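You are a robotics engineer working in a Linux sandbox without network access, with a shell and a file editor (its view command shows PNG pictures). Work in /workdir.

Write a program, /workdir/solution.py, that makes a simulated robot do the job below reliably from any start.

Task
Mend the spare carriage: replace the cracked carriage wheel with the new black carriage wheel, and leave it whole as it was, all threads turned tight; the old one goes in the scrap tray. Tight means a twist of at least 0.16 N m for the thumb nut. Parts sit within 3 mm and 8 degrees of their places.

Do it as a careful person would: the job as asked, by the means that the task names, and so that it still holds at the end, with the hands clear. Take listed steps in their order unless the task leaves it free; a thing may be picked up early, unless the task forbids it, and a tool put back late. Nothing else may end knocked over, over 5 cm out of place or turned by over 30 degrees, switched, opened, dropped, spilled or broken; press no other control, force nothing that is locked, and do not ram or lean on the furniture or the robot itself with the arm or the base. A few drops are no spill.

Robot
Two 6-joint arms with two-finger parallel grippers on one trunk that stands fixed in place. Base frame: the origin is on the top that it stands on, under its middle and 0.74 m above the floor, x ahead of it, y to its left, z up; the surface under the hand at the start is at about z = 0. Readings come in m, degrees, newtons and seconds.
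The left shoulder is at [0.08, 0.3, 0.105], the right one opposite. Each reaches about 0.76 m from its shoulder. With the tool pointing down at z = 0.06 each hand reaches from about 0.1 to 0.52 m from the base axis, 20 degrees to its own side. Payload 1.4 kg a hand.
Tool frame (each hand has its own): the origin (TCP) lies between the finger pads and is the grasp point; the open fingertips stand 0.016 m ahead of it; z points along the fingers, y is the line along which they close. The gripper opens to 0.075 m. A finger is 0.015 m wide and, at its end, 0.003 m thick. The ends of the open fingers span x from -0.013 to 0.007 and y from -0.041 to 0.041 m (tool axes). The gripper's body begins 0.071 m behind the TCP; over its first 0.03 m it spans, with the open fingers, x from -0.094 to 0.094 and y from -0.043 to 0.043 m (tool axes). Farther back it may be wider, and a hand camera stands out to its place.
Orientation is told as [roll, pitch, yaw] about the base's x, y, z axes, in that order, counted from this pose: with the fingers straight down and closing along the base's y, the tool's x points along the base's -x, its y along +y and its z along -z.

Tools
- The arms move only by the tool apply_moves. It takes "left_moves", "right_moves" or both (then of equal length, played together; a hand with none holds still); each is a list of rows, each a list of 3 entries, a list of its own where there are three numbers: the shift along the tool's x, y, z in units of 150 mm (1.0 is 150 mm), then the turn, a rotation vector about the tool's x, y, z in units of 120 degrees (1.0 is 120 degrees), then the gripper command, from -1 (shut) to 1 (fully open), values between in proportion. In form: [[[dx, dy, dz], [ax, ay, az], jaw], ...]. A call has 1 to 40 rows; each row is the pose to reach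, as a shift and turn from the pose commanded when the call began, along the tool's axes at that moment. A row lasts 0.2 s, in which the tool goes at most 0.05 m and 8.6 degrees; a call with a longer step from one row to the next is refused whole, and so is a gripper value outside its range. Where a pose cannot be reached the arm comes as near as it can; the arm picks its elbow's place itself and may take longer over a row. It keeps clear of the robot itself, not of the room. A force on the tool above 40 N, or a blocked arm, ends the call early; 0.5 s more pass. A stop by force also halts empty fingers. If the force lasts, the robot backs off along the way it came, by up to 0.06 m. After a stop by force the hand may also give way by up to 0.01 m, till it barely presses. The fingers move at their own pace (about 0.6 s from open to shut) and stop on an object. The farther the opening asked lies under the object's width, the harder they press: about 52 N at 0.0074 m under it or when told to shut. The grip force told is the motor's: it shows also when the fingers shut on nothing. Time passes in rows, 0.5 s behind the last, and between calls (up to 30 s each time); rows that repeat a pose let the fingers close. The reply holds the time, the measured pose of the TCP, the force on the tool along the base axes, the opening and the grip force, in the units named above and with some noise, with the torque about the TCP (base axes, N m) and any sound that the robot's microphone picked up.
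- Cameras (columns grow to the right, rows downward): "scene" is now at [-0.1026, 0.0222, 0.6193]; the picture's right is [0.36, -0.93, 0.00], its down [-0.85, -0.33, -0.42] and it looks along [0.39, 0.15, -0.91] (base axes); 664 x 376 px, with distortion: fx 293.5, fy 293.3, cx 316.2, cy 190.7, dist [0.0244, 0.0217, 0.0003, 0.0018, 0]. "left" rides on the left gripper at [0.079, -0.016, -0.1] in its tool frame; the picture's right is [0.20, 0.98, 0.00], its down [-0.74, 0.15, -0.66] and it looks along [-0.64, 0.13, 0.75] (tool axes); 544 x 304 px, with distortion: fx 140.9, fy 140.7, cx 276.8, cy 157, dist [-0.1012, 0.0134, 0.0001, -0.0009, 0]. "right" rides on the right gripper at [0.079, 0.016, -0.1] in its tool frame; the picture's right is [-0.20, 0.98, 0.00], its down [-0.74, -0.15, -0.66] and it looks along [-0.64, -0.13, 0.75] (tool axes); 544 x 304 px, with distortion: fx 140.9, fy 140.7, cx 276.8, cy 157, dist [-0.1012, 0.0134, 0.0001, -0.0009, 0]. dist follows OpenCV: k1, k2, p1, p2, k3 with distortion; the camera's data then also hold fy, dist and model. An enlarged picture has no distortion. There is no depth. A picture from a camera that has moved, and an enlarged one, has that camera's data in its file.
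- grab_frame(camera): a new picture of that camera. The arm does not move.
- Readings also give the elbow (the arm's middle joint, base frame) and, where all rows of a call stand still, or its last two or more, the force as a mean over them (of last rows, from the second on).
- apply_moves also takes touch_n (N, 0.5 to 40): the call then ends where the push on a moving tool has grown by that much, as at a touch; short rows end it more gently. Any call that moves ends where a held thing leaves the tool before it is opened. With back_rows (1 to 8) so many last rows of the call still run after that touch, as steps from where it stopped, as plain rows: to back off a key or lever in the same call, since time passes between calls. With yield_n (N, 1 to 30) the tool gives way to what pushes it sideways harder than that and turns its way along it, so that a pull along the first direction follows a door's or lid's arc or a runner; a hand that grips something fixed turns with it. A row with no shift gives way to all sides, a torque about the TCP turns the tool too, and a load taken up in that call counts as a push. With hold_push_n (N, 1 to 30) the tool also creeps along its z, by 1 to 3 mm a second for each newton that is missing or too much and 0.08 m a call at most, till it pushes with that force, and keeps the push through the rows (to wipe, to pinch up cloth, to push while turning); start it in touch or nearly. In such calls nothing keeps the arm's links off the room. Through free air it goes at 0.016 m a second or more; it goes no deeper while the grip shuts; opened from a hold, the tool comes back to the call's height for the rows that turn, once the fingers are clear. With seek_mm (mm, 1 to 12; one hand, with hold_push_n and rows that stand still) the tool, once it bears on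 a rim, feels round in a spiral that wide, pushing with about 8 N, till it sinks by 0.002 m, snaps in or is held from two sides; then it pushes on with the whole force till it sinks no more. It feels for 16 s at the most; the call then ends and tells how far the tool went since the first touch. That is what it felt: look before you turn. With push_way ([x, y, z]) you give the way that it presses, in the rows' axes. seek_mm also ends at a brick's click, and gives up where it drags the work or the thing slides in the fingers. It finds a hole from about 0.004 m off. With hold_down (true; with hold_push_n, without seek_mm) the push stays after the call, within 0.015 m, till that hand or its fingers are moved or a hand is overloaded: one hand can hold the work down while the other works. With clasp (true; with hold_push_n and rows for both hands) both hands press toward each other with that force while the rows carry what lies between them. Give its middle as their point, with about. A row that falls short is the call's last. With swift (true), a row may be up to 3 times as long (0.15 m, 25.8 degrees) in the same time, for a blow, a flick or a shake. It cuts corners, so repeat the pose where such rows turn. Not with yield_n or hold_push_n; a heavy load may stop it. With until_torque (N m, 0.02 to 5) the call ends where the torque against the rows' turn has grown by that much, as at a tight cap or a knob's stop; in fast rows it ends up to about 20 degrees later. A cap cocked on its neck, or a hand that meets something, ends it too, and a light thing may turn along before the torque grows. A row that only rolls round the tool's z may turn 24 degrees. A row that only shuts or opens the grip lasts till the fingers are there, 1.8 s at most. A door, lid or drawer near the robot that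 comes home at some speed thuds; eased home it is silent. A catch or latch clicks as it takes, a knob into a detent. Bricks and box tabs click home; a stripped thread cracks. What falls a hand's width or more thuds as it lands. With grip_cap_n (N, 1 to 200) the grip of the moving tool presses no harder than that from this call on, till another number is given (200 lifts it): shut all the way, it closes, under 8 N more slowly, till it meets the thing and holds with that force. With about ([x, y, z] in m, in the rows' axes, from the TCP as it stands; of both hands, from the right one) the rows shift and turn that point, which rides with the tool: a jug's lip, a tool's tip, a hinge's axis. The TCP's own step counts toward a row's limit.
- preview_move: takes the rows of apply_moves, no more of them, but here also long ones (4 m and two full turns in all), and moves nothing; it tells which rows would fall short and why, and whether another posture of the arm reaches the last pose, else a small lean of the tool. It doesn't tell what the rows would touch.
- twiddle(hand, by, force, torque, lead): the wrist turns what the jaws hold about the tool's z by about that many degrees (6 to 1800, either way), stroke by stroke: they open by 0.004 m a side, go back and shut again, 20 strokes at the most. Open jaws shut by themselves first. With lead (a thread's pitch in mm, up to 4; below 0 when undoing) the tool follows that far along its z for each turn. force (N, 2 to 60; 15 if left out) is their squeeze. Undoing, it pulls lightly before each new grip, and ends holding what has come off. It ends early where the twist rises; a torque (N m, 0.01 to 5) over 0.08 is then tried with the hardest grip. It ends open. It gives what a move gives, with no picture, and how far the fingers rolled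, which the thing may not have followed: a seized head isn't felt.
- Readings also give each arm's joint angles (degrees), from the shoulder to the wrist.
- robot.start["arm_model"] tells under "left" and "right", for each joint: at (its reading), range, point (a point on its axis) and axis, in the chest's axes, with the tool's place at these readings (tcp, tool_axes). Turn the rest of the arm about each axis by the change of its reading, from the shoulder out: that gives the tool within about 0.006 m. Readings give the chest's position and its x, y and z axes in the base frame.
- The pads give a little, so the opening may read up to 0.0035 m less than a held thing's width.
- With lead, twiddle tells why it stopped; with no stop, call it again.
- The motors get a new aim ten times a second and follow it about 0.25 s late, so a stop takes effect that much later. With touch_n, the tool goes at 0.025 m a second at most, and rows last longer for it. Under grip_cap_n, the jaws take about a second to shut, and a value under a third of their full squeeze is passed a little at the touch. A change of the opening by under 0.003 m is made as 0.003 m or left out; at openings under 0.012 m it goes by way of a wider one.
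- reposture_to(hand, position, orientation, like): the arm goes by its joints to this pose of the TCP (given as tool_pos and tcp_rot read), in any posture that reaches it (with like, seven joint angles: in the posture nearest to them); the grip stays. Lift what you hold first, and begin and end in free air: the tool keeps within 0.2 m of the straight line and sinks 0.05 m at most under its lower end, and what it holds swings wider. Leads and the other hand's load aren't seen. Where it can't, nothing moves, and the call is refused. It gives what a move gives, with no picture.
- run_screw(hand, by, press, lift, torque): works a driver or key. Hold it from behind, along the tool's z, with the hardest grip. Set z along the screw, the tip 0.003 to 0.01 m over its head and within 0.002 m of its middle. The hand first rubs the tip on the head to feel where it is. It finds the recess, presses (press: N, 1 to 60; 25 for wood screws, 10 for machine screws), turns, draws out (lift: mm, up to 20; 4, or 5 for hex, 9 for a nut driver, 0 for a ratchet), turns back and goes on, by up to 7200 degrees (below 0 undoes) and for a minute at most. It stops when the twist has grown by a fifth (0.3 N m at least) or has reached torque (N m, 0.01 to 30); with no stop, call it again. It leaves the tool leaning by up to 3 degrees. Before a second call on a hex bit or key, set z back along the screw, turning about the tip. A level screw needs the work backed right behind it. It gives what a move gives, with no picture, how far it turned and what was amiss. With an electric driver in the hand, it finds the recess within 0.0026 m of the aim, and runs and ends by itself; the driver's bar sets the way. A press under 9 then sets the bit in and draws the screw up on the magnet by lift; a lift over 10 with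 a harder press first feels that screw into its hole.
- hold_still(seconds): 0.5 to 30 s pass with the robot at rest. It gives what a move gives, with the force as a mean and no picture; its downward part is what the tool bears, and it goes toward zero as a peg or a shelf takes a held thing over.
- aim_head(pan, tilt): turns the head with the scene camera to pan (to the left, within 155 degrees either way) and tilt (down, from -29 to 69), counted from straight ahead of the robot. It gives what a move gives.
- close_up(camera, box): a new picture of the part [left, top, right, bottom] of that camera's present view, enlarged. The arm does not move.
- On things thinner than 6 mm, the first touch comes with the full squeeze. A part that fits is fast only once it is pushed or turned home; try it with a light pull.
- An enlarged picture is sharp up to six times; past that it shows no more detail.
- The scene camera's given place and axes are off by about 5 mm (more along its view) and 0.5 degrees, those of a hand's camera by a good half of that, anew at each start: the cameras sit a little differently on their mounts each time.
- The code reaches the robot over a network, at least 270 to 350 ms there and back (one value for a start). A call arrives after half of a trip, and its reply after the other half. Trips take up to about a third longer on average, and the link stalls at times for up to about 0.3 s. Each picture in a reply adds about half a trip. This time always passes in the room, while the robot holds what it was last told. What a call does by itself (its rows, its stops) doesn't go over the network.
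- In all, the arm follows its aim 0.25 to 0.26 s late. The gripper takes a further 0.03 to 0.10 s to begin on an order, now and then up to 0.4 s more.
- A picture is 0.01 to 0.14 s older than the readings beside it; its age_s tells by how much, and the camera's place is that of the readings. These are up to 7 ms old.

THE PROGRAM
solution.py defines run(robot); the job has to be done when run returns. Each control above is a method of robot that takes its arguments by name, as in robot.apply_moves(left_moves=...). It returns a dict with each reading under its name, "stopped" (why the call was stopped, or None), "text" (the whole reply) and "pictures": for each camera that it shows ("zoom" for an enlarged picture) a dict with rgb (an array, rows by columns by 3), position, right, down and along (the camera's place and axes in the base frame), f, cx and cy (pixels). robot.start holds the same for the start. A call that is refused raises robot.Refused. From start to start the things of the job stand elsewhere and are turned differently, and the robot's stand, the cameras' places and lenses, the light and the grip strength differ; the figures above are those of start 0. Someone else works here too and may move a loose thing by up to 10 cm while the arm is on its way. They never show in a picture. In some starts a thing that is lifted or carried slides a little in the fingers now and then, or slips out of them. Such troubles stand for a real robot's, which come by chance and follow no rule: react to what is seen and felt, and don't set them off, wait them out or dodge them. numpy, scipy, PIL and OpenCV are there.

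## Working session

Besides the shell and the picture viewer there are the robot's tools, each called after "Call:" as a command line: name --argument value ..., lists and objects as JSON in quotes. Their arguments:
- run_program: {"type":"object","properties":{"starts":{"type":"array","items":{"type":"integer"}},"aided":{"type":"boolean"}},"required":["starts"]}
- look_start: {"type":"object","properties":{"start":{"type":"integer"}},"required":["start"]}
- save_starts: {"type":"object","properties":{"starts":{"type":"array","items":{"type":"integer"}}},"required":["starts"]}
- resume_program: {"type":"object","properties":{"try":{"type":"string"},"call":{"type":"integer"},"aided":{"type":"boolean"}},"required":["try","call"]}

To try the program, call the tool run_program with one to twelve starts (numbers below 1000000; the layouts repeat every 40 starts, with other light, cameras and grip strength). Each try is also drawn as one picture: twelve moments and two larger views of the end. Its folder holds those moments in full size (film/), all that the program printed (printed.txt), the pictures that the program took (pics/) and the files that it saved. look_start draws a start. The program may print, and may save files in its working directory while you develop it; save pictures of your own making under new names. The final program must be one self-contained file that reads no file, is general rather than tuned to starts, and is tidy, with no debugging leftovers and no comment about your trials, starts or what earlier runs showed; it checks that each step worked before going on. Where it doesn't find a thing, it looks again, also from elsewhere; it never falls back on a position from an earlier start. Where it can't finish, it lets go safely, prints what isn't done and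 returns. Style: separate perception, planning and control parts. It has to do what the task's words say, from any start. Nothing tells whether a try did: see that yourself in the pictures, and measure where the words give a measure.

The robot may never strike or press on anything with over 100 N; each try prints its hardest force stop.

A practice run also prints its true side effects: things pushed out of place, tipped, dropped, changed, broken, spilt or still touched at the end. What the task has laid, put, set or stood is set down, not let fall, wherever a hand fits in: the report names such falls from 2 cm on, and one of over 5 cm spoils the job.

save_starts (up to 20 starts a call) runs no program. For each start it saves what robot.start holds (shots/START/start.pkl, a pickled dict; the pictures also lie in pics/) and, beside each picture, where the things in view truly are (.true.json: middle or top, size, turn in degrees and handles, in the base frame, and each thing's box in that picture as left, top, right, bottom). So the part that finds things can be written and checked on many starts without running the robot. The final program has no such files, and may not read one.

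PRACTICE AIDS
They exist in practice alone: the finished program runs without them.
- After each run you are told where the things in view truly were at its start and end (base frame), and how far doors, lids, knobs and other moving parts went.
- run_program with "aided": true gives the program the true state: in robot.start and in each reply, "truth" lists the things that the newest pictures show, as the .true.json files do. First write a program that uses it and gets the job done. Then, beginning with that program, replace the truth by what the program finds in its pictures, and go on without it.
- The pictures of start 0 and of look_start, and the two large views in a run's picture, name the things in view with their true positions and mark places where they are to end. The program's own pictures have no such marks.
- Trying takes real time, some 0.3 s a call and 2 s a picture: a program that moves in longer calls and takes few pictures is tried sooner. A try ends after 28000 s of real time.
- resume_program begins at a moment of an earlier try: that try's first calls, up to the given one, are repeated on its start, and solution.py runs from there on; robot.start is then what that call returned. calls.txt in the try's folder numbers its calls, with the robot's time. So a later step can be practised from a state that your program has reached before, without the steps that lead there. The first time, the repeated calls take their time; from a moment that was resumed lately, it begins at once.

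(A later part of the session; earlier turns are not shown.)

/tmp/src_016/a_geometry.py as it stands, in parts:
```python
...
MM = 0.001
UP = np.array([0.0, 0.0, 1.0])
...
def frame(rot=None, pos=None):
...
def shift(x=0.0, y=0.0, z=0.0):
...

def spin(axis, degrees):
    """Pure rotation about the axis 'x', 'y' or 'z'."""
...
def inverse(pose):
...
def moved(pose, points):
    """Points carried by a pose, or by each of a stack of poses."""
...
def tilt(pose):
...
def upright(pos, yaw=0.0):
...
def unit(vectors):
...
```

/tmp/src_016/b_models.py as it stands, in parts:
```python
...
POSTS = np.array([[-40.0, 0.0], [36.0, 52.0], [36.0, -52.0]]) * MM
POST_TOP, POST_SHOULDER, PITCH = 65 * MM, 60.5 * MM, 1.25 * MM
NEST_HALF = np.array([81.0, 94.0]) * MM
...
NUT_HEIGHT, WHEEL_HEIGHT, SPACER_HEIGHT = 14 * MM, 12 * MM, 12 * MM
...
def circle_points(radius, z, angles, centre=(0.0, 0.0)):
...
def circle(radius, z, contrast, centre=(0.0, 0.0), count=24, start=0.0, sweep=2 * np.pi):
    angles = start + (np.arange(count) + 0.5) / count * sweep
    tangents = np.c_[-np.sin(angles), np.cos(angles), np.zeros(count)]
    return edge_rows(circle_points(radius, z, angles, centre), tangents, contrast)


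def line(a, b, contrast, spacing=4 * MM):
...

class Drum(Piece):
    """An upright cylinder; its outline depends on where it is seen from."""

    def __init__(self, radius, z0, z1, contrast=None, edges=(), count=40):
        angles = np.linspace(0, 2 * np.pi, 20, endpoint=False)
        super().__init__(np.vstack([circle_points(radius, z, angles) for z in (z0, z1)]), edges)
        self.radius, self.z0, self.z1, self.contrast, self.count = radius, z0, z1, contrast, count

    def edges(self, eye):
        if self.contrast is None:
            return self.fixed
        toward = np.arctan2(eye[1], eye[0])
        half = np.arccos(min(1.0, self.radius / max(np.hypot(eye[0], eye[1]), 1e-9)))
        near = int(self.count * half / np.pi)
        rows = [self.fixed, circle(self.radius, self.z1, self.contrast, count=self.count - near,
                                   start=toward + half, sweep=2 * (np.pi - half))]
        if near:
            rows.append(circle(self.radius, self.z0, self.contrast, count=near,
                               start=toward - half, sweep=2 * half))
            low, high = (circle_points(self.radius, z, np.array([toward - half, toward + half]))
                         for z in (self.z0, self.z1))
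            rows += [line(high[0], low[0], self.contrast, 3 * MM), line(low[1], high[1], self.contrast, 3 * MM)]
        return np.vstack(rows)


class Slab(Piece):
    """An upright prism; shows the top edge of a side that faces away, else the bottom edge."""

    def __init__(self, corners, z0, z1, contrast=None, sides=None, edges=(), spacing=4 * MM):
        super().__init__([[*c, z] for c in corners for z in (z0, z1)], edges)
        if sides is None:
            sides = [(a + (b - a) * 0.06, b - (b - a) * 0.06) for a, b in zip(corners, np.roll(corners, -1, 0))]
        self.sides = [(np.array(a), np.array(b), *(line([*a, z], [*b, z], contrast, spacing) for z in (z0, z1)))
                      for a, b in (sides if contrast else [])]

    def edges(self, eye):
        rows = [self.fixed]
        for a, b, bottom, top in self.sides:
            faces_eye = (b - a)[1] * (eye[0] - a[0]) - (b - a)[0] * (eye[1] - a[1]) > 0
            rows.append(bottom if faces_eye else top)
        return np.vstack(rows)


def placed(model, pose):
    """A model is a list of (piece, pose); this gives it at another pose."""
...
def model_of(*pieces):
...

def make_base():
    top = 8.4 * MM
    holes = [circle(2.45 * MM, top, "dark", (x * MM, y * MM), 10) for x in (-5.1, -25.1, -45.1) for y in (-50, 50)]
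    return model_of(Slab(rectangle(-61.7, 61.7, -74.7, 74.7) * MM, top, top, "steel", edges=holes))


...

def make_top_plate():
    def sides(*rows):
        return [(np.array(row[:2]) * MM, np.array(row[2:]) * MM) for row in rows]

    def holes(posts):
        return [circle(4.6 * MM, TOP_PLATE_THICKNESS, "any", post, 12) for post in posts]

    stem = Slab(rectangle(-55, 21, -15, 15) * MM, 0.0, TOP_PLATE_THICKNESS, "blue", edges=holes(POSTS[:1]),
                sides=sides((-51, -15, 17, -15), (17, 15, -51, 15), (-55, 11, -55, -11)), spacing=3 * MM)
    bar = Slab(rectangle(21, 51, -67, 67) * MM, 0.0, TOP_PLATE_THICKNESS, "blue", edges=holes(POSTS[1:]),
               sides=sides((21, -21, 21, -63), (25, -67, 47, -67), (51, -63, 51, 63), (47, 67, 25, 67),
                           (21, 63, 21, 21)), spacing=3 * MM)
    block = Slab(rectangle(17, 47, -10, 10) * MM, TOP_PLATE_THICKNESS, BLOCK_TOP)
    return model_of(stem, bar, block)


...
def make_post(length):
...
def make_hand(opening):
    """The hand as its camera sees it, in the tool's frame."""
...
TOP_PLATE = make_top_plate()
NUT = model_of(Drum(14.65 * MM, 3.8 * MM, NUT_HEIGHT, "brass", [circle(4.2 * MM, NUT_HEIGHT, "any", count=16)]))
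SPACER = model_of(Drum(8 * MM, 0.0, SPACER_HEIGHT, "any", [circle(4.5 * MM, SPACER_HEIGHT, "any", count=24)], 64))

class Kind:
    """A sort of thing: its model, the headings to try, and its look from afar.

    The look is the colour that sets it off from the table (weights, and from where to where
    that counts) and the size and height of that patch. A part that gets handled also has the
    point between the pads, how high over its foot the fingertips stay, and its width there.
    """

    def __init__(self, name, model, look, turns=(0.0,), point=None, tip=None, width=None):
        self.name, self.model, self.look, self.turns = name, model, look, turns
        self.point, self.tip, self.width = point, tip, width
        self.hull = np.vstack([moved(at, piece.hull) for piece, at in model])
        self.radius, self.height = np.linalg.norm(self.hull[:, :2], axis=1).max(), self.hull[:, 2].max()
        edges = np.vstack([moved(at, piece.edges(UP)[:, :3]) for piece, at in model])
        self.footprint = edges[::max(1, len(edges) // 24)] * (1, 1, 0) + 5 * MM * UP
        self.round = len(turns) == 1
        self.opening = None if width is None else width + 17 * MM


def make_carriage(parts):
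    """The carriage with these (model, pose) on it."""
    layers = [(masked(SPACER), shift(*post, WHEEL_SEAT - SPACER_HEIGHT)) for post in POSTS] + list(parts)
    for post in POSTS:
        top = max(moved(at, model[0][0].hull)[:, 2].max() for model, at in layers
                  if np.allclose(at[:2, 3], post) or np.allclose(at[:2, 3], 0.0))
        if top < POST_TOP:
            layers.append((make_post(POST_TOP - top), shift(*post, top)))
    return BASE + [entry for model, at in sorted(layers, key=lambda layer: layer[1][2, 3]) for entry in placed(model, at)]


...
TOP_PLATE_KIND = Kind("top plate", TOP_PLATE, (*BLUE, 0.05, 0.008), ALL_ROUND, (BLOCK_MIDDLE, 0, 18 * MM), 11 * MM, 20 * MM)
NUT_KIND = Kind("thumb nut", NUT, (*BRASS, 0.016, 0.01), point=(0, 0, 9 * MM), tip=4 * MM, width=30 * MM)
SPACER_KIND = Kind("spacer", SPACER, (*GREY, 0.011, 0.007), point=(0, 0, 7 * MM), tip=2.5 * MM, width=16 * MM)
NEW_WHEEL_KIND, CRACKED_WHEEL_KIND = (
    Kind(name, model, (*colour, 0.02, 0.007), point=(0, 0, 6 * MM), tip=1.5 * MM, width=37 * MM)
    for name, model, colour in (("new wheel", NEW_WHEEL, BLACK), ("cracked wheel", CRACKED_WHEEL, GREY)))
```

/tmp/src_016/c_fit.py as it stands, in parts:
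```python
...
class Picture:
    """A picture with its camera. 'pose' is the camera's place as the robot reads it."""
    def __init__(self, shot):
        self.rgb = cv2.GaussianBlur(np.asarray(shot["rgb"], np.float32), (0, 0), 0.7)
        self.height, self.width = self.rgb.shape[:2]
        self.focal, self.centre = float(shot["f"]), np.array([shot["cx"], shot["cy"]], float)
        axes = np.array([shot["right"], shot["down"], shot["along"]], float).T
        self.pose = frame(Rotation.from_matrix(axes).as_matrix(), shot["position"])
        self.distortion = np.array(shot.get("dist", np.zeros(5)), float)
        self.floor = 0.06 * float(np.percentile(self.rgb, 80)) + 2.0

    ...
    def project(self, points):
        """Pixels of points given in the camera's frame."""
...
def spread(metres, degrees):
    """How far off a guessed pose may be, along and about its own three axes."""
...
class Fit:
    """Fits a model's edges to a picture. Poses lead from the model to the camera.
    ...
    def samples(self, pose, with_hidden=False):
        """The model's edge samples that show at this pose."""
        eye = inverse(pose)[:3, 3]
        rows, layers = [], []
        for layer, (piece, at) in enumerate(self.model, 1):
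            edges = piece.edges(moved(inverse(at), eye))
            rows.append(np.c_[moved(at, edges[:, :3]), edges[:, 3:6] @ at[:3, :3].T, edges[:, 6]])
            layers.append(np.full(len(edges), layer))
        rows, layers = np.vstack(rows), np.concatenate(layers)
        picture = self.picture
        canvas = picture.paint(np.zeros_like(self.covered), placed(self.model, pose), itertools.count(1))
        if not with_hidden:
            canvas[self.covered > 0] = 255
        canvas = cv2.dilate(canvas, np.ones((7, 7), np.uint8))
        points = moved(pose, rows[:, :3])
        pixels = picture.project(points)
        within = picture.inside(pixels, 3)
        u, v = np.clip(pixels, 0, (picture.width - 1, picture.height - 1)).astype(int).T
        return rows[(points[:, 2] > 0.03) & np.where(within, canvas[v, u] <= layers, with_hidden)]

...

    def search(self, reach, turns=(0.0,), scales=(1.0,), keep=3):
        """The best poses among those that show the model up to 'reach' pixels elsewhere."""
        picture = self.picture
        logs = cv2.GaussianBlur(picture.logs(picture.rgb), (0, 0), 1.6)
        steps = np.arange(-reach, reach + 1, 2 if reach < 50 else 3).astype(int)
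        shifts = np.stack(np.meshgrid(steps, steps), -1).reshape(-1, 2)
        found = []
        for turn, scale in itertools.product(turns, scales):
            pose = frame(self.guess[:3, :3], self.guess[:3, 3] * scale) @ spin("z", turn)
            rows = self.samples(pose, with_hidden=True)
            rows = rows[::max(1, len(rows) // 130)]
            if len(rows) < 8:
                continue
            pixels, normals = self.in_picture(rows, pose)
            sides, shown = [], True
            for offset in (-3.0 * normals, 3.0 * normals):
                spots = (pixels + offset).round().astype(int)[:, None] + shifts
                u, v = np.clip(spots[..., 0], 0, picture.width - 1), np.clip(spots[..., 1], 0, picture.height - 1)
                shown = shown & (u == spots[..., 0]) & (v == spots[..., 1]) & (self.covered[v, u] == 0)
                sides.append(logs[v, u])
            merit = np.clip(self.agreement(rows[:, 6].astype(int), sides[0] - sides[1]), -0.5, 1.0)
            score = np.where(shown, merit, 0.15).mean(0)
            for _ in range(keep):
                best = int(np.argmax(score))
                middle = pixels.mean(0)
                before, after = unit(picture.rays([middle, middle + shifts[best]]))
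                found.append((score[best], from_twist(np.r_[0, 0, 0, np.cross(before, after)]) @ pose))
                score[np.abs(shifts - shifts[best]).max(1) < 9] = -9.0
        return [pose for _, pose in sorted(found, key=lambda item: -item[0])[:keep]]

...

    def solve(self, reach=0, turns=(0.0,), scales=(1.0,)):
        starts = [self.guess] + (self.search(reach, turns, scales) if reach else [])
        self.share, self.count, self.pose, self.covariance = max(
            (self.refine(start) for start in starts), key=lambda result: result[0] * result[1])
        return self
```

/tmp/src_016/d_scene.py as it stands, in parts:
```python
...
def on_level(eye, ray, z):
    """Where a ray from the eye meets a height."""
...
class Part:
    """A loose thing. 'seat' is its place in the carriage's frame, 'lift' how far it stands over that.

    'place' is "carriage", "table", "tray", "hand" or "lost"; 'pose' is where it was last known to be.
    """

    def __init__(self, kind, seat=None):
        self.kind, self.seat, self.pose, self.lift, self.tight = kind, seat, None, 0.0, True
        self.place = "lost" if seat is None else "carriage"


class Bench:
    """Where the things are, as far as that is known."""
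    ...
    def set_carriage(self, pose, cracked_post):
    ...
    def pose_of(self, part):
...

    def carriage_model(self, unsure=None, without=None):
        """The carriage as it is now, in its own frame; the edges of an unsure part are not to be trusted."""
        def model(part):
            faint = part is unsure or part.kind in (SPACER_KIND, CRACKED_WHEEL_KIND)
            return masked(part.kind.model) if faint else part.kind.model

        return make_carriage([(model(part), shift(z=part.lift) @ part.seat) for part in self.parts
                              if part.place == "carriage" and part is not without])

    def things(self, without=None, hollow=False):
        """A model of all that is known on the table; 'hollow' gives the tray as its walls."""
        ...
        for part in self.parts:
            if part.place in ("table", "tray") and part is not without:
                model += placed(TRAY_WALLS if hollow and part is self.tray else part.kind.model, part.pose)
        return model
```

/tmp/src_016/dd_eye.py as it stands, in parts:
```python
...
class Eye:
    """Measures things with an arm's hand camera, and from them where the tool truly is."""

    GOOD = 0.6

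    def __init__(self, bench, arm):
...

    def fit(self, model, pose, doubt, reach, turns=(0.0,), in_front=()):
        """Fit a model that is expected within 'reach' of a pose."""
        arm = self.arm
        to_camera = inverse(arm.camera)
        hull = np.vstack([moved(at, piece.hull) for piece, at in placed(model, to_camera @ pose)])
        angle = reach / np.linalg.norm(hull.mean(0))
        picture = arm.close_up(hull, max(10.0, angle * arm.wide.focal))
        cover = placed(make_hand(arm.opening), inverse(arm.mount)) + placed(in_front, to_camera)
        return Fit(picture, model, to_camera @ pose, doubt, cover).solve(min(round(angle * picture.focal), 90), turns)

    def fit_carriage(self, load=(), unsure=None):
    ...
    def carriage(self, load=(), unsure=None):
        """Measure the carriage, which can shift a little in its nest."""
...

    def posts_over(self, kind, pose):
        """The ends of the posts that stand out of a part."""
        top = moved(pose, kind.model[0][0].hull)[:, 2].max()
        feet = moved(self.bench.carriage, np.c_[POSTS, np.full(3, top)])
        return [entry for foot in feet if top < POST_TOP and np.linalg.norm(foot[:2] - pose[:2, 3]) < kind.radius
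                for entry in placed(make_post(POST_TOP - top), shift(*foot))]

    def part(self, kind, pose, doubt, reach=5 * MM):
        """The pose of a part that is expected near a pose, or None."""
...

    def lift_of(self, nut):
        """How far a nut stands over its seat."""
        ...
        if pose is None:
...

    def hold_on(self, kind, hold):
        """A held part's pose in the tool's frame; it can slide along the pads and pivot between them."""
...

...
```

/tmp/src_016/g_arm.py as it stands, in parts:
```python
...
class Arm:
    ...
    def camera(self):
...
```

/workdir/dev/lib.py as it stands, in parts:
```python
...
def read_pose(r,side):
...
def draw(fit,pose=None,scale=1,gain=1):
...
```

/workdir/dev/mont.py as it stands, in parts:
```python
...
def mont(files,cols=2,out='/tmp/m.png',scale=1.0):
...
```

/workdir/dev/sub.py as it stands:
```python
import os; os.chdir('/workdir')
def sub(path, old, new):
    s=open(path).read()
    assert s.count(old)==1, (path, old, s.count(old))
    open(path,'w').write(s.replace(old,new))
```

View /workdir/runs/015_start62/film.png

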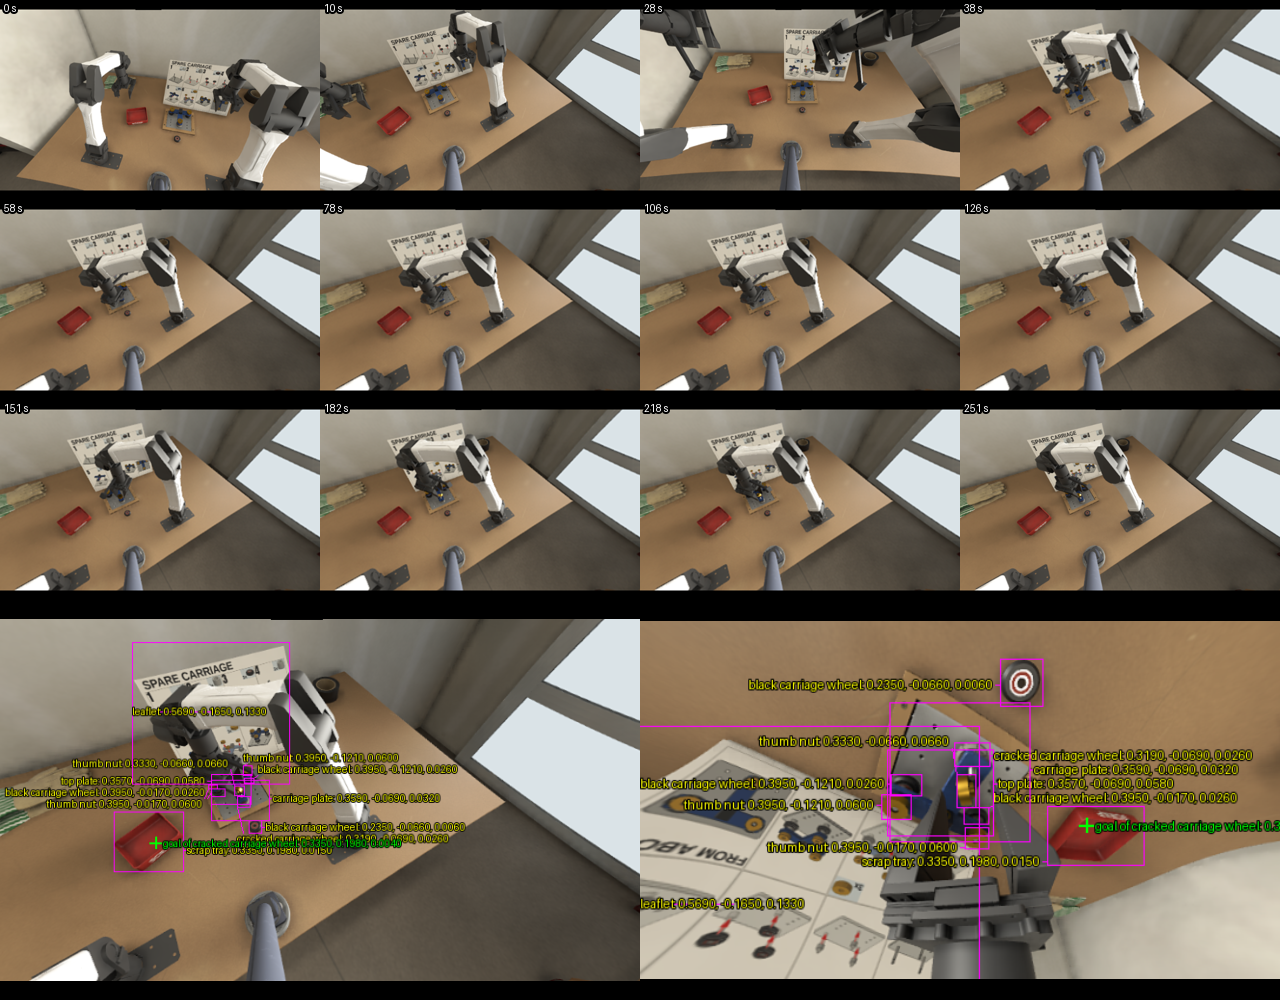

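```bash
cd /workdir && ls runs/015_start62/pics | tail -30; ls runs/015_start62/*.jpg | tail -20; tail -30 runs/015_start62/log.txt | cut -c1-160; cat dev/mont.py dev/lib.py
```

```text
092_zoom.json
092_zoom.png
096_zoom.json
096_zoom.png
097_zoom.json
097_zoom.png
101_zoom.json
101_zoom.png
103_zoom.json
103_zoom.png
105_zoom.json
105_zoom.png
112_zoom.json
112_zoom.png
114_zoom.json
114_zoom.png
121_zoom.json
121_zoom.png
123_zoom.json
123_zoom.png
130_zoom.json
130_zoom.png
132_zoom.json
132_zoom.png
139_zoom.json
139_zoom.png
141_zoom.json
141_zoom.png
144_zoom.json
144_zoom.png
runs/015_start62/f0003_scene.jpg
runs/015_start62/f0004_scene.jpg
runs/015_start62/f0005_scene.jpg
runs/015_start62/f0076_thumbnut.jpg
 101  219.0  > recover right
 102  220.2    > rise right 0.01375 0.005
 103  221.6  > recover left
 103  221.6  > remove  thumb nut(carriage 7.5)
 103  221.6    > rest left
 103  221.6    > take right thumb nut(carriage 7.5) T(cost 0.6 lean 0 end [170.0 10.0 0.0 h70 t0.0])
 103  221.6      > close_in right thumb nut(carriage 7.5) [0.0 0.0 20.0 h180 t0.0] 42.2
 103  221.6        > travel right [322.4 -62.3 104.5 h-138 t0.0] 0.047
 105  223.7        fit carriage 0.95 336 d [0.1 1.4 0. ] [ 0.1 -0.1  0. ] sd [0.2 0.1 0.2] [0.2 0.3 0.1]
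 107  225.5        fit carriage 0.95 332 d [-0.4 -1.  -0.5] [-0.3 -0.1 -0.1] sd [0.2 0.1 0.2] [0.2 0.3 0.1]
 108  230.1        settled [-0.5 -0.3  0.7] [-0.  -0.   0.1] sag [-0.   0.1 -0.1 -0.   0.  -0. ]
 109  231.5  !! TROUBLE the fingers did not close on the thumb nut
 109  231.5  > recover right
 110  232.8    > rise right 0.01347 0.005
 111  234.2  > recover left
 111  234.2  > remove  thumb nut(carriage 7.5)
 111  234.2    > rest left
 111  234.2    > take right thumb nut(carriage 7.5) T(cost 0.6 lean 0 end [170.0 10.0 0.0 h70 t0.0])
 111  234.2      > close_in right thumb nut(carriage 7.5) [0.0 0.0 20.0 h180 t0.0] 42.25
 111  234.2        > travel right [322.2 -62.0 104.5 h-138 t0.0] 0.047
 113  236.3        fit carriage 0.93 329 d [-0.   0.6 -0. ] [0.  0.1 0.1] sd [0.2 0.1 0.2] [0.2 0.3 0.1]
 115  238.0        fit carriage 0.95 332 d [ 0.6 -1.9 -0.5] [-0.2  0.  -0.2] sd [0.2 0.1 0.2] [0.2 0.3 0.1]
 116  242.6        settled [-1.4 -0.6 -2. ] [-0.2  0.2 -0.1] sag [-0.   0.1 -0.3  0.1  0.  -0.1]
 117  242.6        fit carriage 0.95 317 d [-0.  -0.1  0.3] [-0.1 -0.   0. ] sd [0.2 0.1 0.2] [0.2 0.3 0.1]
 118  246.8        settled [0.4 0.1 1.3] [ 0.1 -0.1  0.2] sag [-0.   0.1 -0.2 -0.   0.   0. ]
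 119  248.0  !! TROUBLE the fingers did not close on the thumb nut
 119  248.0  > recover right
 120  249.2    > rise right 0.01357 0.005
 121  250.7  > recover left
 121  250.7  END cpu 8.439
import cv2,numpy as np,sys
def mont(files,cols=2,out='/tmp/m.png',scale=1.0):
    ims=[cv2.imread(x) if isinstance(x,str) else x for x in files]
    if scale!=1: ims=[cv2.resize(i,None,fx=scale,fy=scale,interpolation=cv2.INTER_AREA if scale<1 else cv2.INTER_CUBIC) for i in ims]
    h=max(i.shape[0] for i in ims);w=max(i.shape[1] for i in ims)
    rows=-(-len(ims)//cols)
    M=np.zeros((rows*h,cols*w,3),np.uint8)
    for k,i in enumerate(ims):
        M[k//cols*h:k//cols*h+i.shape[0],k%cols*w:k%cols*w+i.shape[1]]=i
        if isinstance(files[k],str): cv2.putText(M,files[k].split('/')[-1][:12],(k%cols*w+3,k//cols*h+12),0,0.4,(0,255,0),1)
    cv2.imwrite(out,M)
if __name__=='__main__':
    mont(sys.argv[3:],int(sys.argv[1]),scale=float(sys.argv[2]))
import glob,pickle,json,sys,time
_src=''.join(open(f).read() for f in sorted(glob.glob('/workdir/src/*.py')))
exec(compile(_src,'all','exec'))
from mont import mont
np.set_printoptions(precision=2,suppress=True,linewidth=200)
def read_pose(r,side):
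    return frame(Rotation.from_euler('xyz',r[side+'_tcp_rot'],degrees=True).as_matrix()@FINGERS_DOWN,r[side+'_tool_pos'])
def true_carriage(T):
    nuts=np.array([x['centre'] for x in T if x['name']=='thumb nut']); yaw=[x['yaw'] for x in T if x['name']=='top plate'][0]+90
    c=nuts.mean(0)[:2]-spin('z',yaw)[:2,:2]@POSTS.mean(0)
    return upright([*c,0],yaw)
def draw(fit,pose=None,scale=1,gain=1):
    pose=fit.pose if pose is None else pose
    im=np.clip(fit.picture.rgb[:,:,::-1]*gain,0,255).astype(np.uint8).copy()
    im=cv2.resize(im,None,fx=scale,fy=scale,interpolation=cv2.INTER_CUBIC)
    cs,_=cv2.findContours(cv2.resize(fit.covered,None,fx=scale,fy=scale),cv2.RETR_LIST,cv2.CHAIN_APPROX_SIMPLE); cv2.drawContours(im,cs,-1,(255,0,255),1)
    rows=fit.samples(pose)
    if len(rows):
        px,n=fit.in_picture(rows,pose); off,m=fit.nearest_edges(rows,px,n,2)
        for p,o,k in zip(px,off,m):
            q=((p+0.5)*scale-0.5)*16
            cv2.circle(im,(int(q[0]),int(q[1])),16,(0,255,0) if k>.3 and abs(o)<1.3 else (0,0,255),-1,cv2.LINE_AA,4)
    cv2.putText(im,f'{fit.share:.2f} {fit.count}',(3,im.shape[0]-5),0,0.45,(0,255,255),1)
    return im
```

```bash
cd /workdir && ls runs/015_start62/pics | grep png | tr '\n' ' '; cd runs/015_start62/pics; python3 /workdir/dev/mont.py 3 1 074_zoom.png 075_zoom.png 076_zoom.png 078_zoom.png 080_zoom.png 085_zoom.png 087_zoom.png 089_zoom.png 141_zoom.png 2>&1 | tail -1
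```

```text
000_left.png 000_right.png 000_scene.png 002_scene.png 003_zoom.png 004_zoom.png 005_zoom.png 007_scene.png 009_scene.png 010_zoom.png 011_zoom.png 021_scene.png 023_scene.png 025_scene.png 028_zoom.png 030_zoom.png 032_zoom.png 035_zoom.png 037_zoom.png 038_zoom.png 054_zoom.png 055_zoom.png 068_zoom.png 069_zoom.png 080_zoom.png 081_zoom.png 091_zoom.png 092_zoom.png 096_zoom.png 097_zoom.png 101_zoom.png 103_zoom.png 105_zoom.png 112_zoom.png 114_zoom.png 121_zoom.png 123_zoom.png 130_zoom.png 132_zoom.png 139_zoom.png 141_zoom.png 144_zoom.png AttributeError: 'NoneType' object has no attribute 'shape'
```

```bash
cd /workdir/runs/015_start62/pics; python3 /workdir/dev/mont.py 3 1 091_zoom.png 092_zoom.png 096_zoom.png 097_zoom.png 101_zoom.png 103_zoom.png 105_zoom.png 112_zoom.png 141_zoom.png
```

```text
(no output)
```

View /tmp/m.png

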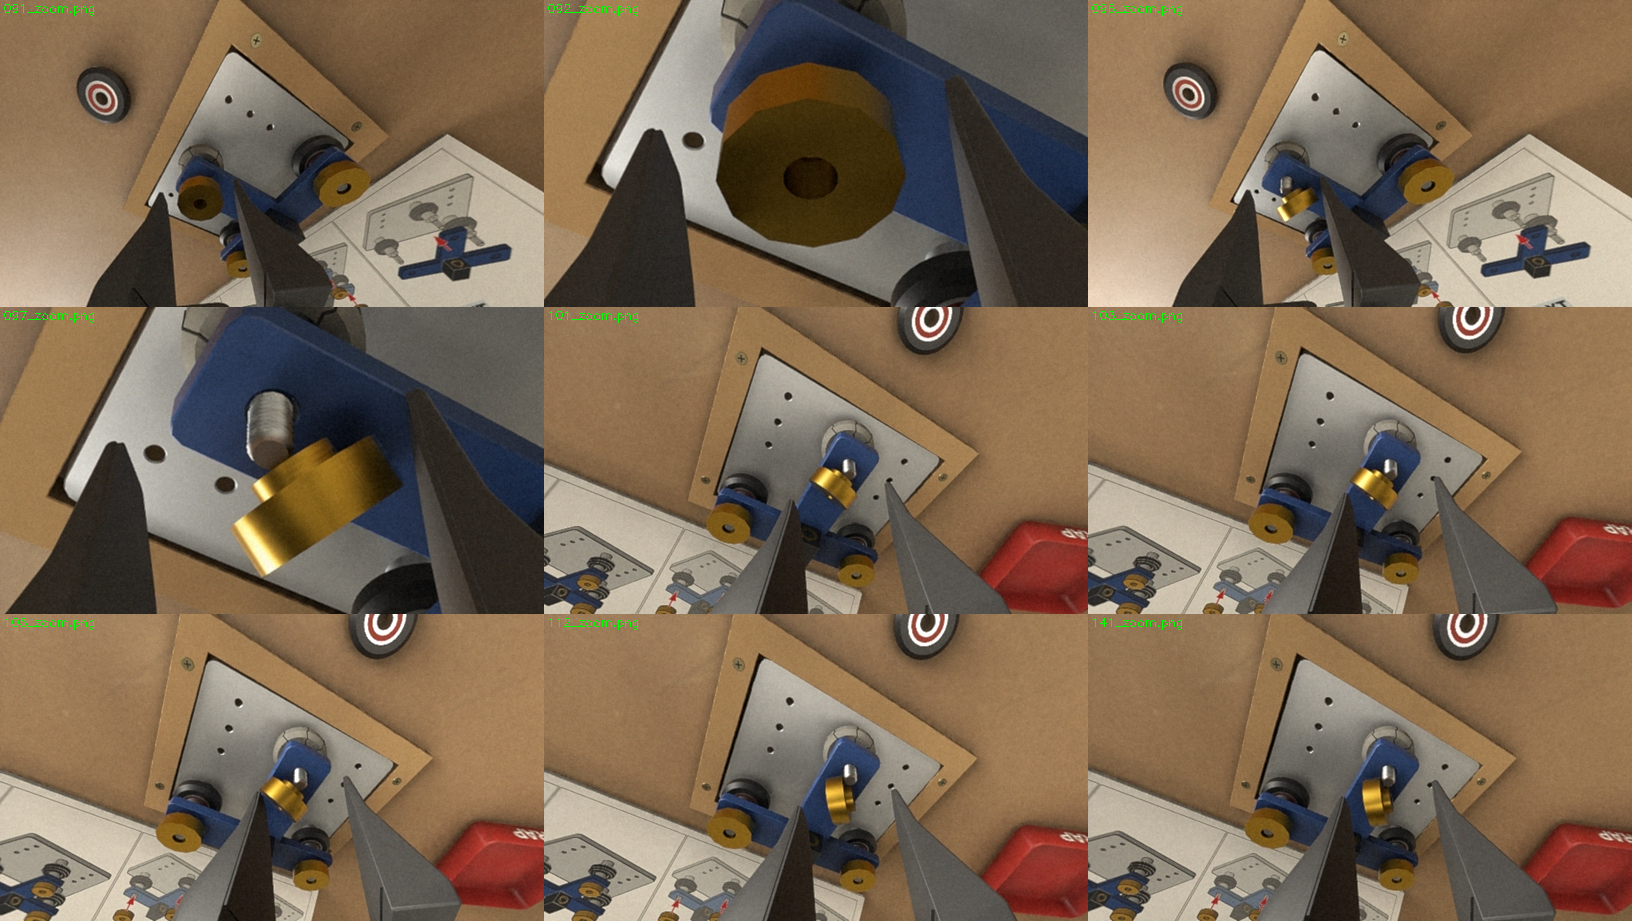

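```bash
cd /workdir/dev && cat > /tmp/e1.py <<'EOF'
from sub import sub
B='src/b_models.py'
sub(B,'''    tangents = np.c_[-np.sin(angles), np.cos(angles), np.zeros(count)]
''','''    tangents = np.sign(sweep) * np.c_[-np.sin(angles), np.cos(angles), np.zeros(count)]
''')
sub(B,'''    angles = start + (np.arange(count) + 0.5) / count * sweep
''','''    angles = start + (np.arange(count) + 0.5) / max(count, 1) * sweep
''')
s=open(B).read()
a=s.index('class Drum(Piece):'); b=s.index('class Slab(Piece):')
s=s[:a]+'''class Drum(Piece):
    """A cylinder along z, with edges on its top and under it; its outline depends on where it is seen from."""

    def __init__(self, radius, z0, z1, contrast=None, edges=(), count=40, under=()):
        angles = np.linspace(0, 2 * np.pi, 20, endpoint=False)
        super().__init__(np.vstack([circle_points(radius, z, angles) for z in (z0, z1)]), edges)
        self.radius, self.z0, self.z1, self.contrast, self.count, self.under = radius, z0, z1, contrast, count, under

    def edges(self, eye):
        aside = np.hypot(eye[0], eye[1])
        rows = [self.fixed if eye[2] > self.z1 + 0.15 * aside else self.fixed[:0]]
        rows += self.under if eye[2] < self.z0 - 0.15 * aside else []
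        if self.contrast is not None:
            toward, half = np.arctan2(eye[1], eye[0]), np.arccos(min(1.0, self.radius / max(aside, 1e-9)))
            for z, start, way in ((self.z1, toward + half, 1), (self.z0, toward - half, -1)):
                sweep = way * (2 * (np.pi - half) if way * (eye[2] - z) > 0 else -2 * half)
                rows.append(circle(self.radius, z, self.contrast, count=round(self.count * abs(sweep) / (2 * np.pi)),
                                   start=start, sweep=sweep))
            if half > 0.1:
                low, high = (circle_points(self.radius, z, np.array([toward - half, toward + half]))
                             for z in (self.z0, self.z1))
                rows += [line(high[0], low[0], self.contrast, 3 * MM), line(low[1], high[1], self.contrast, 3 * MM)]
        return np.vstack(rows)


'''+s[b:]
open(B,'w').write(s)
sub(B,'''def make_base():''','''def height_round(model, post):
    """How high a model reaches round a post; 0 if it does not reach there."""
    hulls = [moved(at, piece.hull) for piece, at in model]
    return max([0.0] + [hull[:, 2].max() for hull in hulls if ((hull.min(0)[:2] < post) & (post < hull.max(0)[:2])).all()])


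def make_base():''')
sub(B,'''def make_top_plate():''','''def make_nut():
    bottom, top = ([circle(4.2 * MM, z, "any", count=16)] for z in (0.0, NUT_HEIGHT))
    return model_of(Drum(7.5 * MM, 0.0, 3.8 * MM, "any", count=24, under=bottom),
                    Drum(14.65 * MM, 3.8 * MM, NUT_HEIGHT, "brass", top))


def make_top_plate():''')
sub(B,'''NUT = model_of(Drum(14.65 * MM, 3.8 * MM, NUT_HEIGHT, "brass", [circle(4.2 * MM, NUT_HEIGHT, "any", count=16)]))
''','''NUT = make_nut()
''')
sub(B,'''        top = max(moved(at, model[0][0].hull)[:, 2].max() for model, at in layers
                  if np.allclose(at[:2, 3], post) or np.allclose(at[:2, 3], 0.0))
''','''        top = max(height_round(placed(model, at), post) for model, at in layers)
''')
sub(B,'''    point between the pads, how high over its foot the fingertips stay, and its width there.
    """

    def __init__(self, name, model, look, turns=(0.0,), point=None, tip=None, width=None):
        self.name, self.model, self.look, self.turns = name, model, look, turns
''','''    point between the pads, how high over its foot the fingertips stay, its width there, and
    the tilts in which it may come to lie.
    """

    def __init__(self, name, model, look, turns=(0.0,), point=None, tip=None, width=None, tilts=(0,)):
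        self.name, self.model, self.look, self.turns, self.tilts = name, model, look, turns, tilts
''')
sub(B,'''        self.opening = None if width is None else width + 17 * MM
''','''        self.opening = None if width is None else width + 17 * MM

    def ways_to_lie(self):
        """Poses in which it may lie, with its middle at the origin."""
        return [spin("z", yaw) @ spin("y", angle) @ shift(z=-self.height / 2) for angle in self.tilts
                for yaw in (range(0, 360, 30) if angle % 180 else self.turns)]
''')
sub(B,'''point=(0, 0, 9 * MM), tip=4 * MM, width=30 * MM)''','''point=(0, 0, 9 * MM), tip=4 * MM, width=30 * MM,
                tilts=(0, 45, 90, 135, 180))''')
sub(B,'''point=(0, 0, 7 * MM), tip=2.5 * MM, width=16 * MM)''','''point=(0, 0, 7 * MM), tip=2.5 * MM, width=16 * MM,
                   tilts=(0, 90))''')
sub(B,'''tip=1.5 * MM, width=37 * MM)''','''tip=1.5 * MM, width=37 * MM, tilts=(0, 40, 80))''')

C='src/c_fit.py'
sub(C,'''        eye = inverse(pose)[:3, 3]
        rows, layers = [], []
        for layer, (piece, at) in enumerate(self.model, 1):''','''        eye = inverse(pose)[:3, 3]
        model, rows, layers = self.model if eye[2] > 0 else self.model[::-1], [], []
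        for layer, (piece, at) in enumerate(model, 1):''')
sub(C,'''placed(self.model, pose), itertools.count(1))''','''placed(model, pose), itertools.count(1))''')
sub(C,'''    def search(self, reach, turns=(0.0,), scales=(1.0,), keep=3):
        """The best poses among those that show the model up to 'reach' pixels elsewhere."""
        picture = self.picture
        logs = cv2.GaussianBlur(picture.logs(picture.rgb), (0, 0), 1.6)
''','''    def search(self, reach, poses, keep=3):
        """The best (score, pose) among those that show the model as in one of the poses, up to 'reach' pixels elsewhere."""
        picture = self.picture
        logs = cv2.GaussianBlur(picture.logs(picture.rgb), (0, 0), 1.6)
''')
sub(C,'''        for turn, scale in itertools.product(turns, scales):
            pose = frame(self.guess[:3, :3], self.guess[:3, 3] * scale) @ spin("z", turn)
            rows''','''        for pose in poses:
            rows''')
sub(C,'''        return [pose for _, pose in sorted(found, key=lambda item: -item[0])[:keep]]''','''        return sorted(found, key=lambda item: -item[0])[:keep]''')
sub(C,'''        starts = [self.guess] + (self.search(reach, turns, scales) if reach else [])
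''','''        poses = [frame(self.guess[:3, :3], self.guess[:3, 3] * scale) @ spin("z", turn) for turn in turns for scale in scales]
        starts = [self.guess] + [pose for _, pose in (self.search(reach, poses) if reach else [])]
''')
EOF
python3 /tmp/e1.py && cat > /workdir/dev/t20.py <<'EOF'
"""drum outline orientation check + any-orientation nut fits on saved pictures"""
from lib import *
from PIL import Image
def load(p):
    j=json.load(open(p[:-4]+'.json')); j=j.get('camera',j) if 'position' not in j else j; j['rgb']=np.array(Image.open(p).convert('RGB')); return Picture(j)
if __name__=='__main__':
    for eye in [(0.1,0,0.1),(0.1,0,0.006),(0.1,0,-0.1),(0,0,0.1),(0,0,-0.1)]:
        r=SPACER[0][0].edges(np.array(eye)); e=np.array(eye); c=np.array([0,0,.006])
        # inside on the left as seen from the eye
        left=np.cross(unit(e-r[:,:3]),r[:,3:6]); print(eye,len(r),(((c-r[:,:3])*left).sum(1)>0).mean())
    print(open('../runs/015_start62/pics/097_zoom.json').read()[:400])
EOF
cd /workdir/dev && python3 t20.py
```

```text
Traceback (most recent call last):
  File "/tmp/e1.py", line 1, in <module>
    from sub import sub
ModuleNotFoundError: No module named 'sub'
python3.13: can't open file '/workdir/dev/t20.py': [Errno 2] No such file or directory
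```

```bash
cd /workdir/dev && PYTHONPATH=/workdir/dev python3 /tmp/e1.py ; cat > /workdir/dev/t20.py <<'EOF'
"""drum outline orientation check + any-orientation nut fits on saved pictures"""
from lib import *
from PIL import Image
def load(p):
    j=json.load(open(p[:-4]+'.json')); j['rgb']=np.array(Image.open(p).convert('RGB')); return Picture(j)
if __name__=='__main__':
    for eye in [(0.1,0,0.1),(0.1,0,0.006),(0.1,0,-0.1),(0,0,0.1),(0,0,-0.1)]:
        r=SPACER[0][0].edges(np.array(eye)); e=np.array(eye); c=np.array([0,0,.006])
        # inside on the left as seen from the eye
        left=np.cross(unit(e-r[:,:3]),r[:,3:6]); print(eye,len(r),(((c-r[:,:3])*left).sum(1)>0).mean())
    print(open('../runs/015_start62/pics/097_zoom.json').read()[:400])
EOF
cd /workdir/dev && python3 t20.py
```

```text
(0.1, 0, 0.1) 96 0.9375
(0.1, 0, 0.006) 68 1.0
(0.1, 0, -0.1) 72 1.0
(0, 0, 0.1) 88 1.0
(0, 0, -0.1) 64 1.0
{"position": [0.2831, 0.0006, 0.1836], "right": [0.8802, 0.4745, 0.008], "down": [0.3629, -0.6839, 0.633], "along": [0.3059, -0.5542, -0.7741], "f": 837.2, "cx": 264.1, "cy": 214.2, "age_s": 0.084}
```

```bash
cd /workdir/dev && cat > /tmp/e2.py <<'EOF'
from sub import sub
E='src/dd_eye.py'
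sub(E,'''    GOOD = 0.6
''','''    GOOD, SURE = 0.6, 0.88
    TILES = sorted(itertools.product((0.0, -0.04, 0.04), repeat=2), key=np.linalg.norm)
    LEVELS = np.array([9.0, 24.0, 41.0, 62.0]) * MM
''')
sub(E,'''    def fit(self, model, pose, doubt, reach, turns=(0.0,), in_front=()):
        """Fit a model that is expected within 'reach' of a pose."""
        arm = self.arm
        to_camera = inverse(arm.camera)
        hull = np.vstack([moved(at, piece.hull) for piece, at in placed(model, to_camera @ pose)])
        angle = reach / np.linalg.norm(hull.mean(0))
        picture = arm.close_up(hull, max(10.0, angle * arm.wide.focal))
        cover = placed(make_hand(arm.opening), inverse(arm.mount)) + placed(in_front, to_camera)
        return Fit(picture, model, to_camera @ pose, doubt, cover).solve(min(round(angle * picture.focal), 90), turns)
''','''    def view(self, model, reach):
        """A close-up of a model and what lies within 'reach' of it, and that reach in pixels."""
        arm = self.arm
        hull = np.vstack([moved(at, piece.hull) for piece, at in placed(model, inverse(arm.camera))])
        angle = reach / np.linalg.norm(hull.mean(0))
        picture = arm.close_up(hull, max(10.0, angle * arm.wide.focal))
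        return picture, min(round(angle * picture.focal), 90)

    def cover(self, in_front):
        """The hand and other things that hide the view, in the camera's frame."""
        arm = self.arm
        return placed(make_hand(arm.opening), inverse(arm.mount)) + placed(in_front, inverse(arm.camera))

    def fit(self, model, pose, doubt, reach, turns=(0.0,), in_front=()):
        """Fit a model that is expected within 'reach' of a pose."""
        picture, pixels = self.view(placed(model, pose), reach)
        return Fit(picture, model, inverse(self.arm.camera) @ pose, doubt, self.cover(in_front)).solve(pixels, turns)
''')
s=open(E).read()
a=s.index('    def posts_over('); b=s.index('    def part(')
s=s[:a]+'''    def posts_over(self, kind, pose):
        """The ends of the posts that stand out of a part."""
        model = placed(kind.model, inverse(self.bench.carriage) @ pose)
        tops = [(post, height_round(model, post)) for post in POSTS]
        return [entry for post, top in tops if 0.0 < top < POST_TOP
                for entry in placed(make_post(POST_TOP - top), self.bench.carriage @ shift(*post, top))]

'''+s[b:]
a=s.index('    def lift_of('); b=s.index('    def hold_on(')
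s=s[:a]+'''    def lift_of(self, part):
        """How far a part stands over its seat; None if it is not seen on its post."""
        seat = self.bench.pose_of(part)
        pose = self.part(part.kind, seat, spread((0.4 * MM, 0.4 * MM, 4 * MM), (2.0, 2.0, 0.01 if part.kind.round else 1.0)))
        if pose is None or np.linalg.norm((pose - seat)[:2, 3]) > 2.5 * MM or tilt(pose) > 10.0:
            return None
        return pose[2, 3] - part.seat[2, 3]

'''+s[b:]
s+='''
    def follow(self, part):
        """Measure a part that lies astray; False if it is not seen there."""
        pose = self.part(part.kind, part.pose, spread(6 * MM, (6.0, 6.0, 0.01 if part.kind.round else 4.0)), 10 * MM)
        part.pose = part.pose if pose is None else pose
        return pose is not None

    def scan(self, kind, middles, reach):
        """The quality and the pose of the best fit of a part, however it lies, near points on one line of sight."""
        to_camera, ways, things = inverse(self.arm.camera), kind.ways_to_lie(), self.bench.things()
        picture, pixels = self.view([entry for way in ways[::3] for entry in placed(kind.model, shift(*middles[-1]) @ way)], reach)
        doubt, starts = spread(15 * MM, (20.0, 20.0, 0.01 if kind.round else 10.0)), []
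        for middle in middles:
            cover = self.cover([(piece, at) for piece, at in things if moved(at, piece.hull)[:, 2].max() > middle[2] + 2 * MM])
            poses = [to_camera @ shift(*middle) @ way for way in ways]
            starts += [(*found, cover) for found in Fit(picture, kind.model, poses[0], doubt, cover).search(pixels, poses, 6)]
        fits = [Fit(picture, kind.model, pose, doubt, cover).solve() for _, pose, cover in sorted(starts, key=lambda s: -s[0])[:8]]
        return max([(0.0, None)] + [(fit.quality(), self.arm.camera @ fit.pose) for fit in fits], key=lambda item: item[0])

    def seek(self, kind, spot):
        """The pose of a part that lies anyhow within a hand's width of a spot, or None."""
        eye, found = self.arm.camera[:3, 3], []
        for tile in spot[:2] + np.array(self.TILES):
            levels = self.LEVELS if self.bench.over_nest([(*tile, 0.0)], 0.02) else self.LEVELS[:1]
            quality, pose = self.scan(kind, [on_level(eye, (*tile, levels.mean()) - eye, z) for z in levels], 24 * MM)
            if quality > self.GOOD:
                found.append(self.scan(kind, [moved(pose, kind.height / 2 * UP)], 4 * MM))
                if found[-1][0] > self.SURE:
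                    break
        quality, pose = max([(0.0, None)] + found, key=lambda item: item[0])
        return pose if quality > 0.72 else None
'''
open(E,'w').write(s)
sub('src/c_fit.py','''    def solve(self, reach=0''','''    def quality(self):
        """The share of edges met, held down where much of the model is hidden."""
        return min(self.share, self.count / (0.7 * max(len(self.samples(self.pose, with_hidden=True)), 1)))

    def solve(self, reach=0''')
D='src/d_scene.py'
sub(D,'''    def carriage_model(self''','''    def over_nest(self, points, margin=0.0):
        """Whether any of the points is over the carriage's nest."""
        return bool(self.parts) and (np.abs(moved(inverse(self.carriage), points)[:, :2]) < NEST_HALF + margin).all(1).any()

    def carriage_model(self''')
sub(D,'''part.place in ("table", "tray") and''','''part.place in ("table", "tray", "astray") and''')
sub(D,'''    'place' is "carriage", "table", "tray", "hand" or "lost"; 'pose' is where it was last known to be.
''','''    'place' is "carriage", "table", "tray", "hand", "astray" (tipped, or on something else) or "lost";
    'pose' is where it was last known to be.
''')
EOF
PYTHONPATH=/workdir/dev python3 /tmp/e2.py; cat > /workdir/dev/t21.py <<'EOF'
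"""offline seek on saved hand pictures of a toppled nut"""
from t20 import *
import copy
class FakeArm:
    def __init__(s,p):
        s.src=load(p); s.wide=copy.copy(s.src); s.wide.focal=141.; s.camera=s.src.pose; s.opening=0.047; s.n=0
        st=pickle.load(open('../shots/22/start.pkl','rb')); s.mount=inverse(read_pose(st,'right'))@Picture(st['pictures']['right']).pose
    def close_up(s,points,margin=10):
        s.n+=1; px=s.src.project(points); m=margin*s.src.focal/141; lo,hi=px.min(0)-m,px.max(0)+m
        size=np.array([544,304.]); half=max(((hi-lo)/size).max()*544,90*s.src.focal/141)*size/544/2; mid=(lo+hi)/2
        z=272/half[0]; M=np.array([[z,0,272-z*mid[0]],[0,z,152-z*mid[1]]])
        p=copy.copy(s.src); p.rgb=cv2.warpAffine(s.src.rgb,M,(544,304),flags=cv2.INTER_CUBIC,borderMode=cv2.BORDER_REPLICATE).clip(0,255); p.focal=s.src.focal*z; p.centre=s.src.centre*z+M[:,2]
        s.last=p; return p
ims=[]
for n in sys.argv[1:]:
    arm=FakeArm(f'../runs/015_start62/pics/{n}_zoom.png'); b=Bench(); b.set_carriage(upright([.359,-.069,0],0),0); b.nuts[0].place='lost'
    f=Fit(arm.src,b.carriage_model(),inverse(arm.camera)@b.carriage,spread(.02,6)).solve(60,(-8,-4,0,4,8))
    arm.camera=b.carriage@inverse(f.pose); eye=Eye(b,arm); t=time.time()
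    sc=eye.scan
    def scan(*a):
        r=sc(*a); print('   %.2f'%r[0], None if r[1] is None else (moved(r[1],[0,0,.007])*1e3,r[1][:3,2])); return r
    eye.scan=scan
    pose=eye.seek(NUT_KIND,np.array([.319,-.069,0]))
    print(n,'%.2f'%f.share,arm.n,'%.1fs'%(time.time()-t),None if pose is None else (moved(pose,[0,0,.007])*1e3,tilt(pose)))
    if pose is not None:
        p,_=eye.view(placed(NUT,pose),.004); ff=Fit(p,NUT,inverse(arm.camera)@pose,spread(.01,5)); ims.append(draw(ff))
mont(ims,3)
EOF
cd /workdir/dev && python3 t21.py 096 101 103 105 112 141
```

```text
Traceback (most recent call last):
  File "/workdir/dev/t21.py", line 23, in <module>
    pose=eye.seek(NUT_KIND,np.array([.319,-.069,0]))
  File "all", line 900, in seek
  File "/workdir/dev/t21.py", line 21, in scan
    r=sc(*a); print('   %.2f'%r[0], None if r[1] is None else (moved(r[1],[0,0,.007])*1e3,r[1][:3,2])); return r
  File "all", line 891, in scan
  File "all", line 517, in search
IndexError: index 304 is out of bounds for axis 0 with size 304
```

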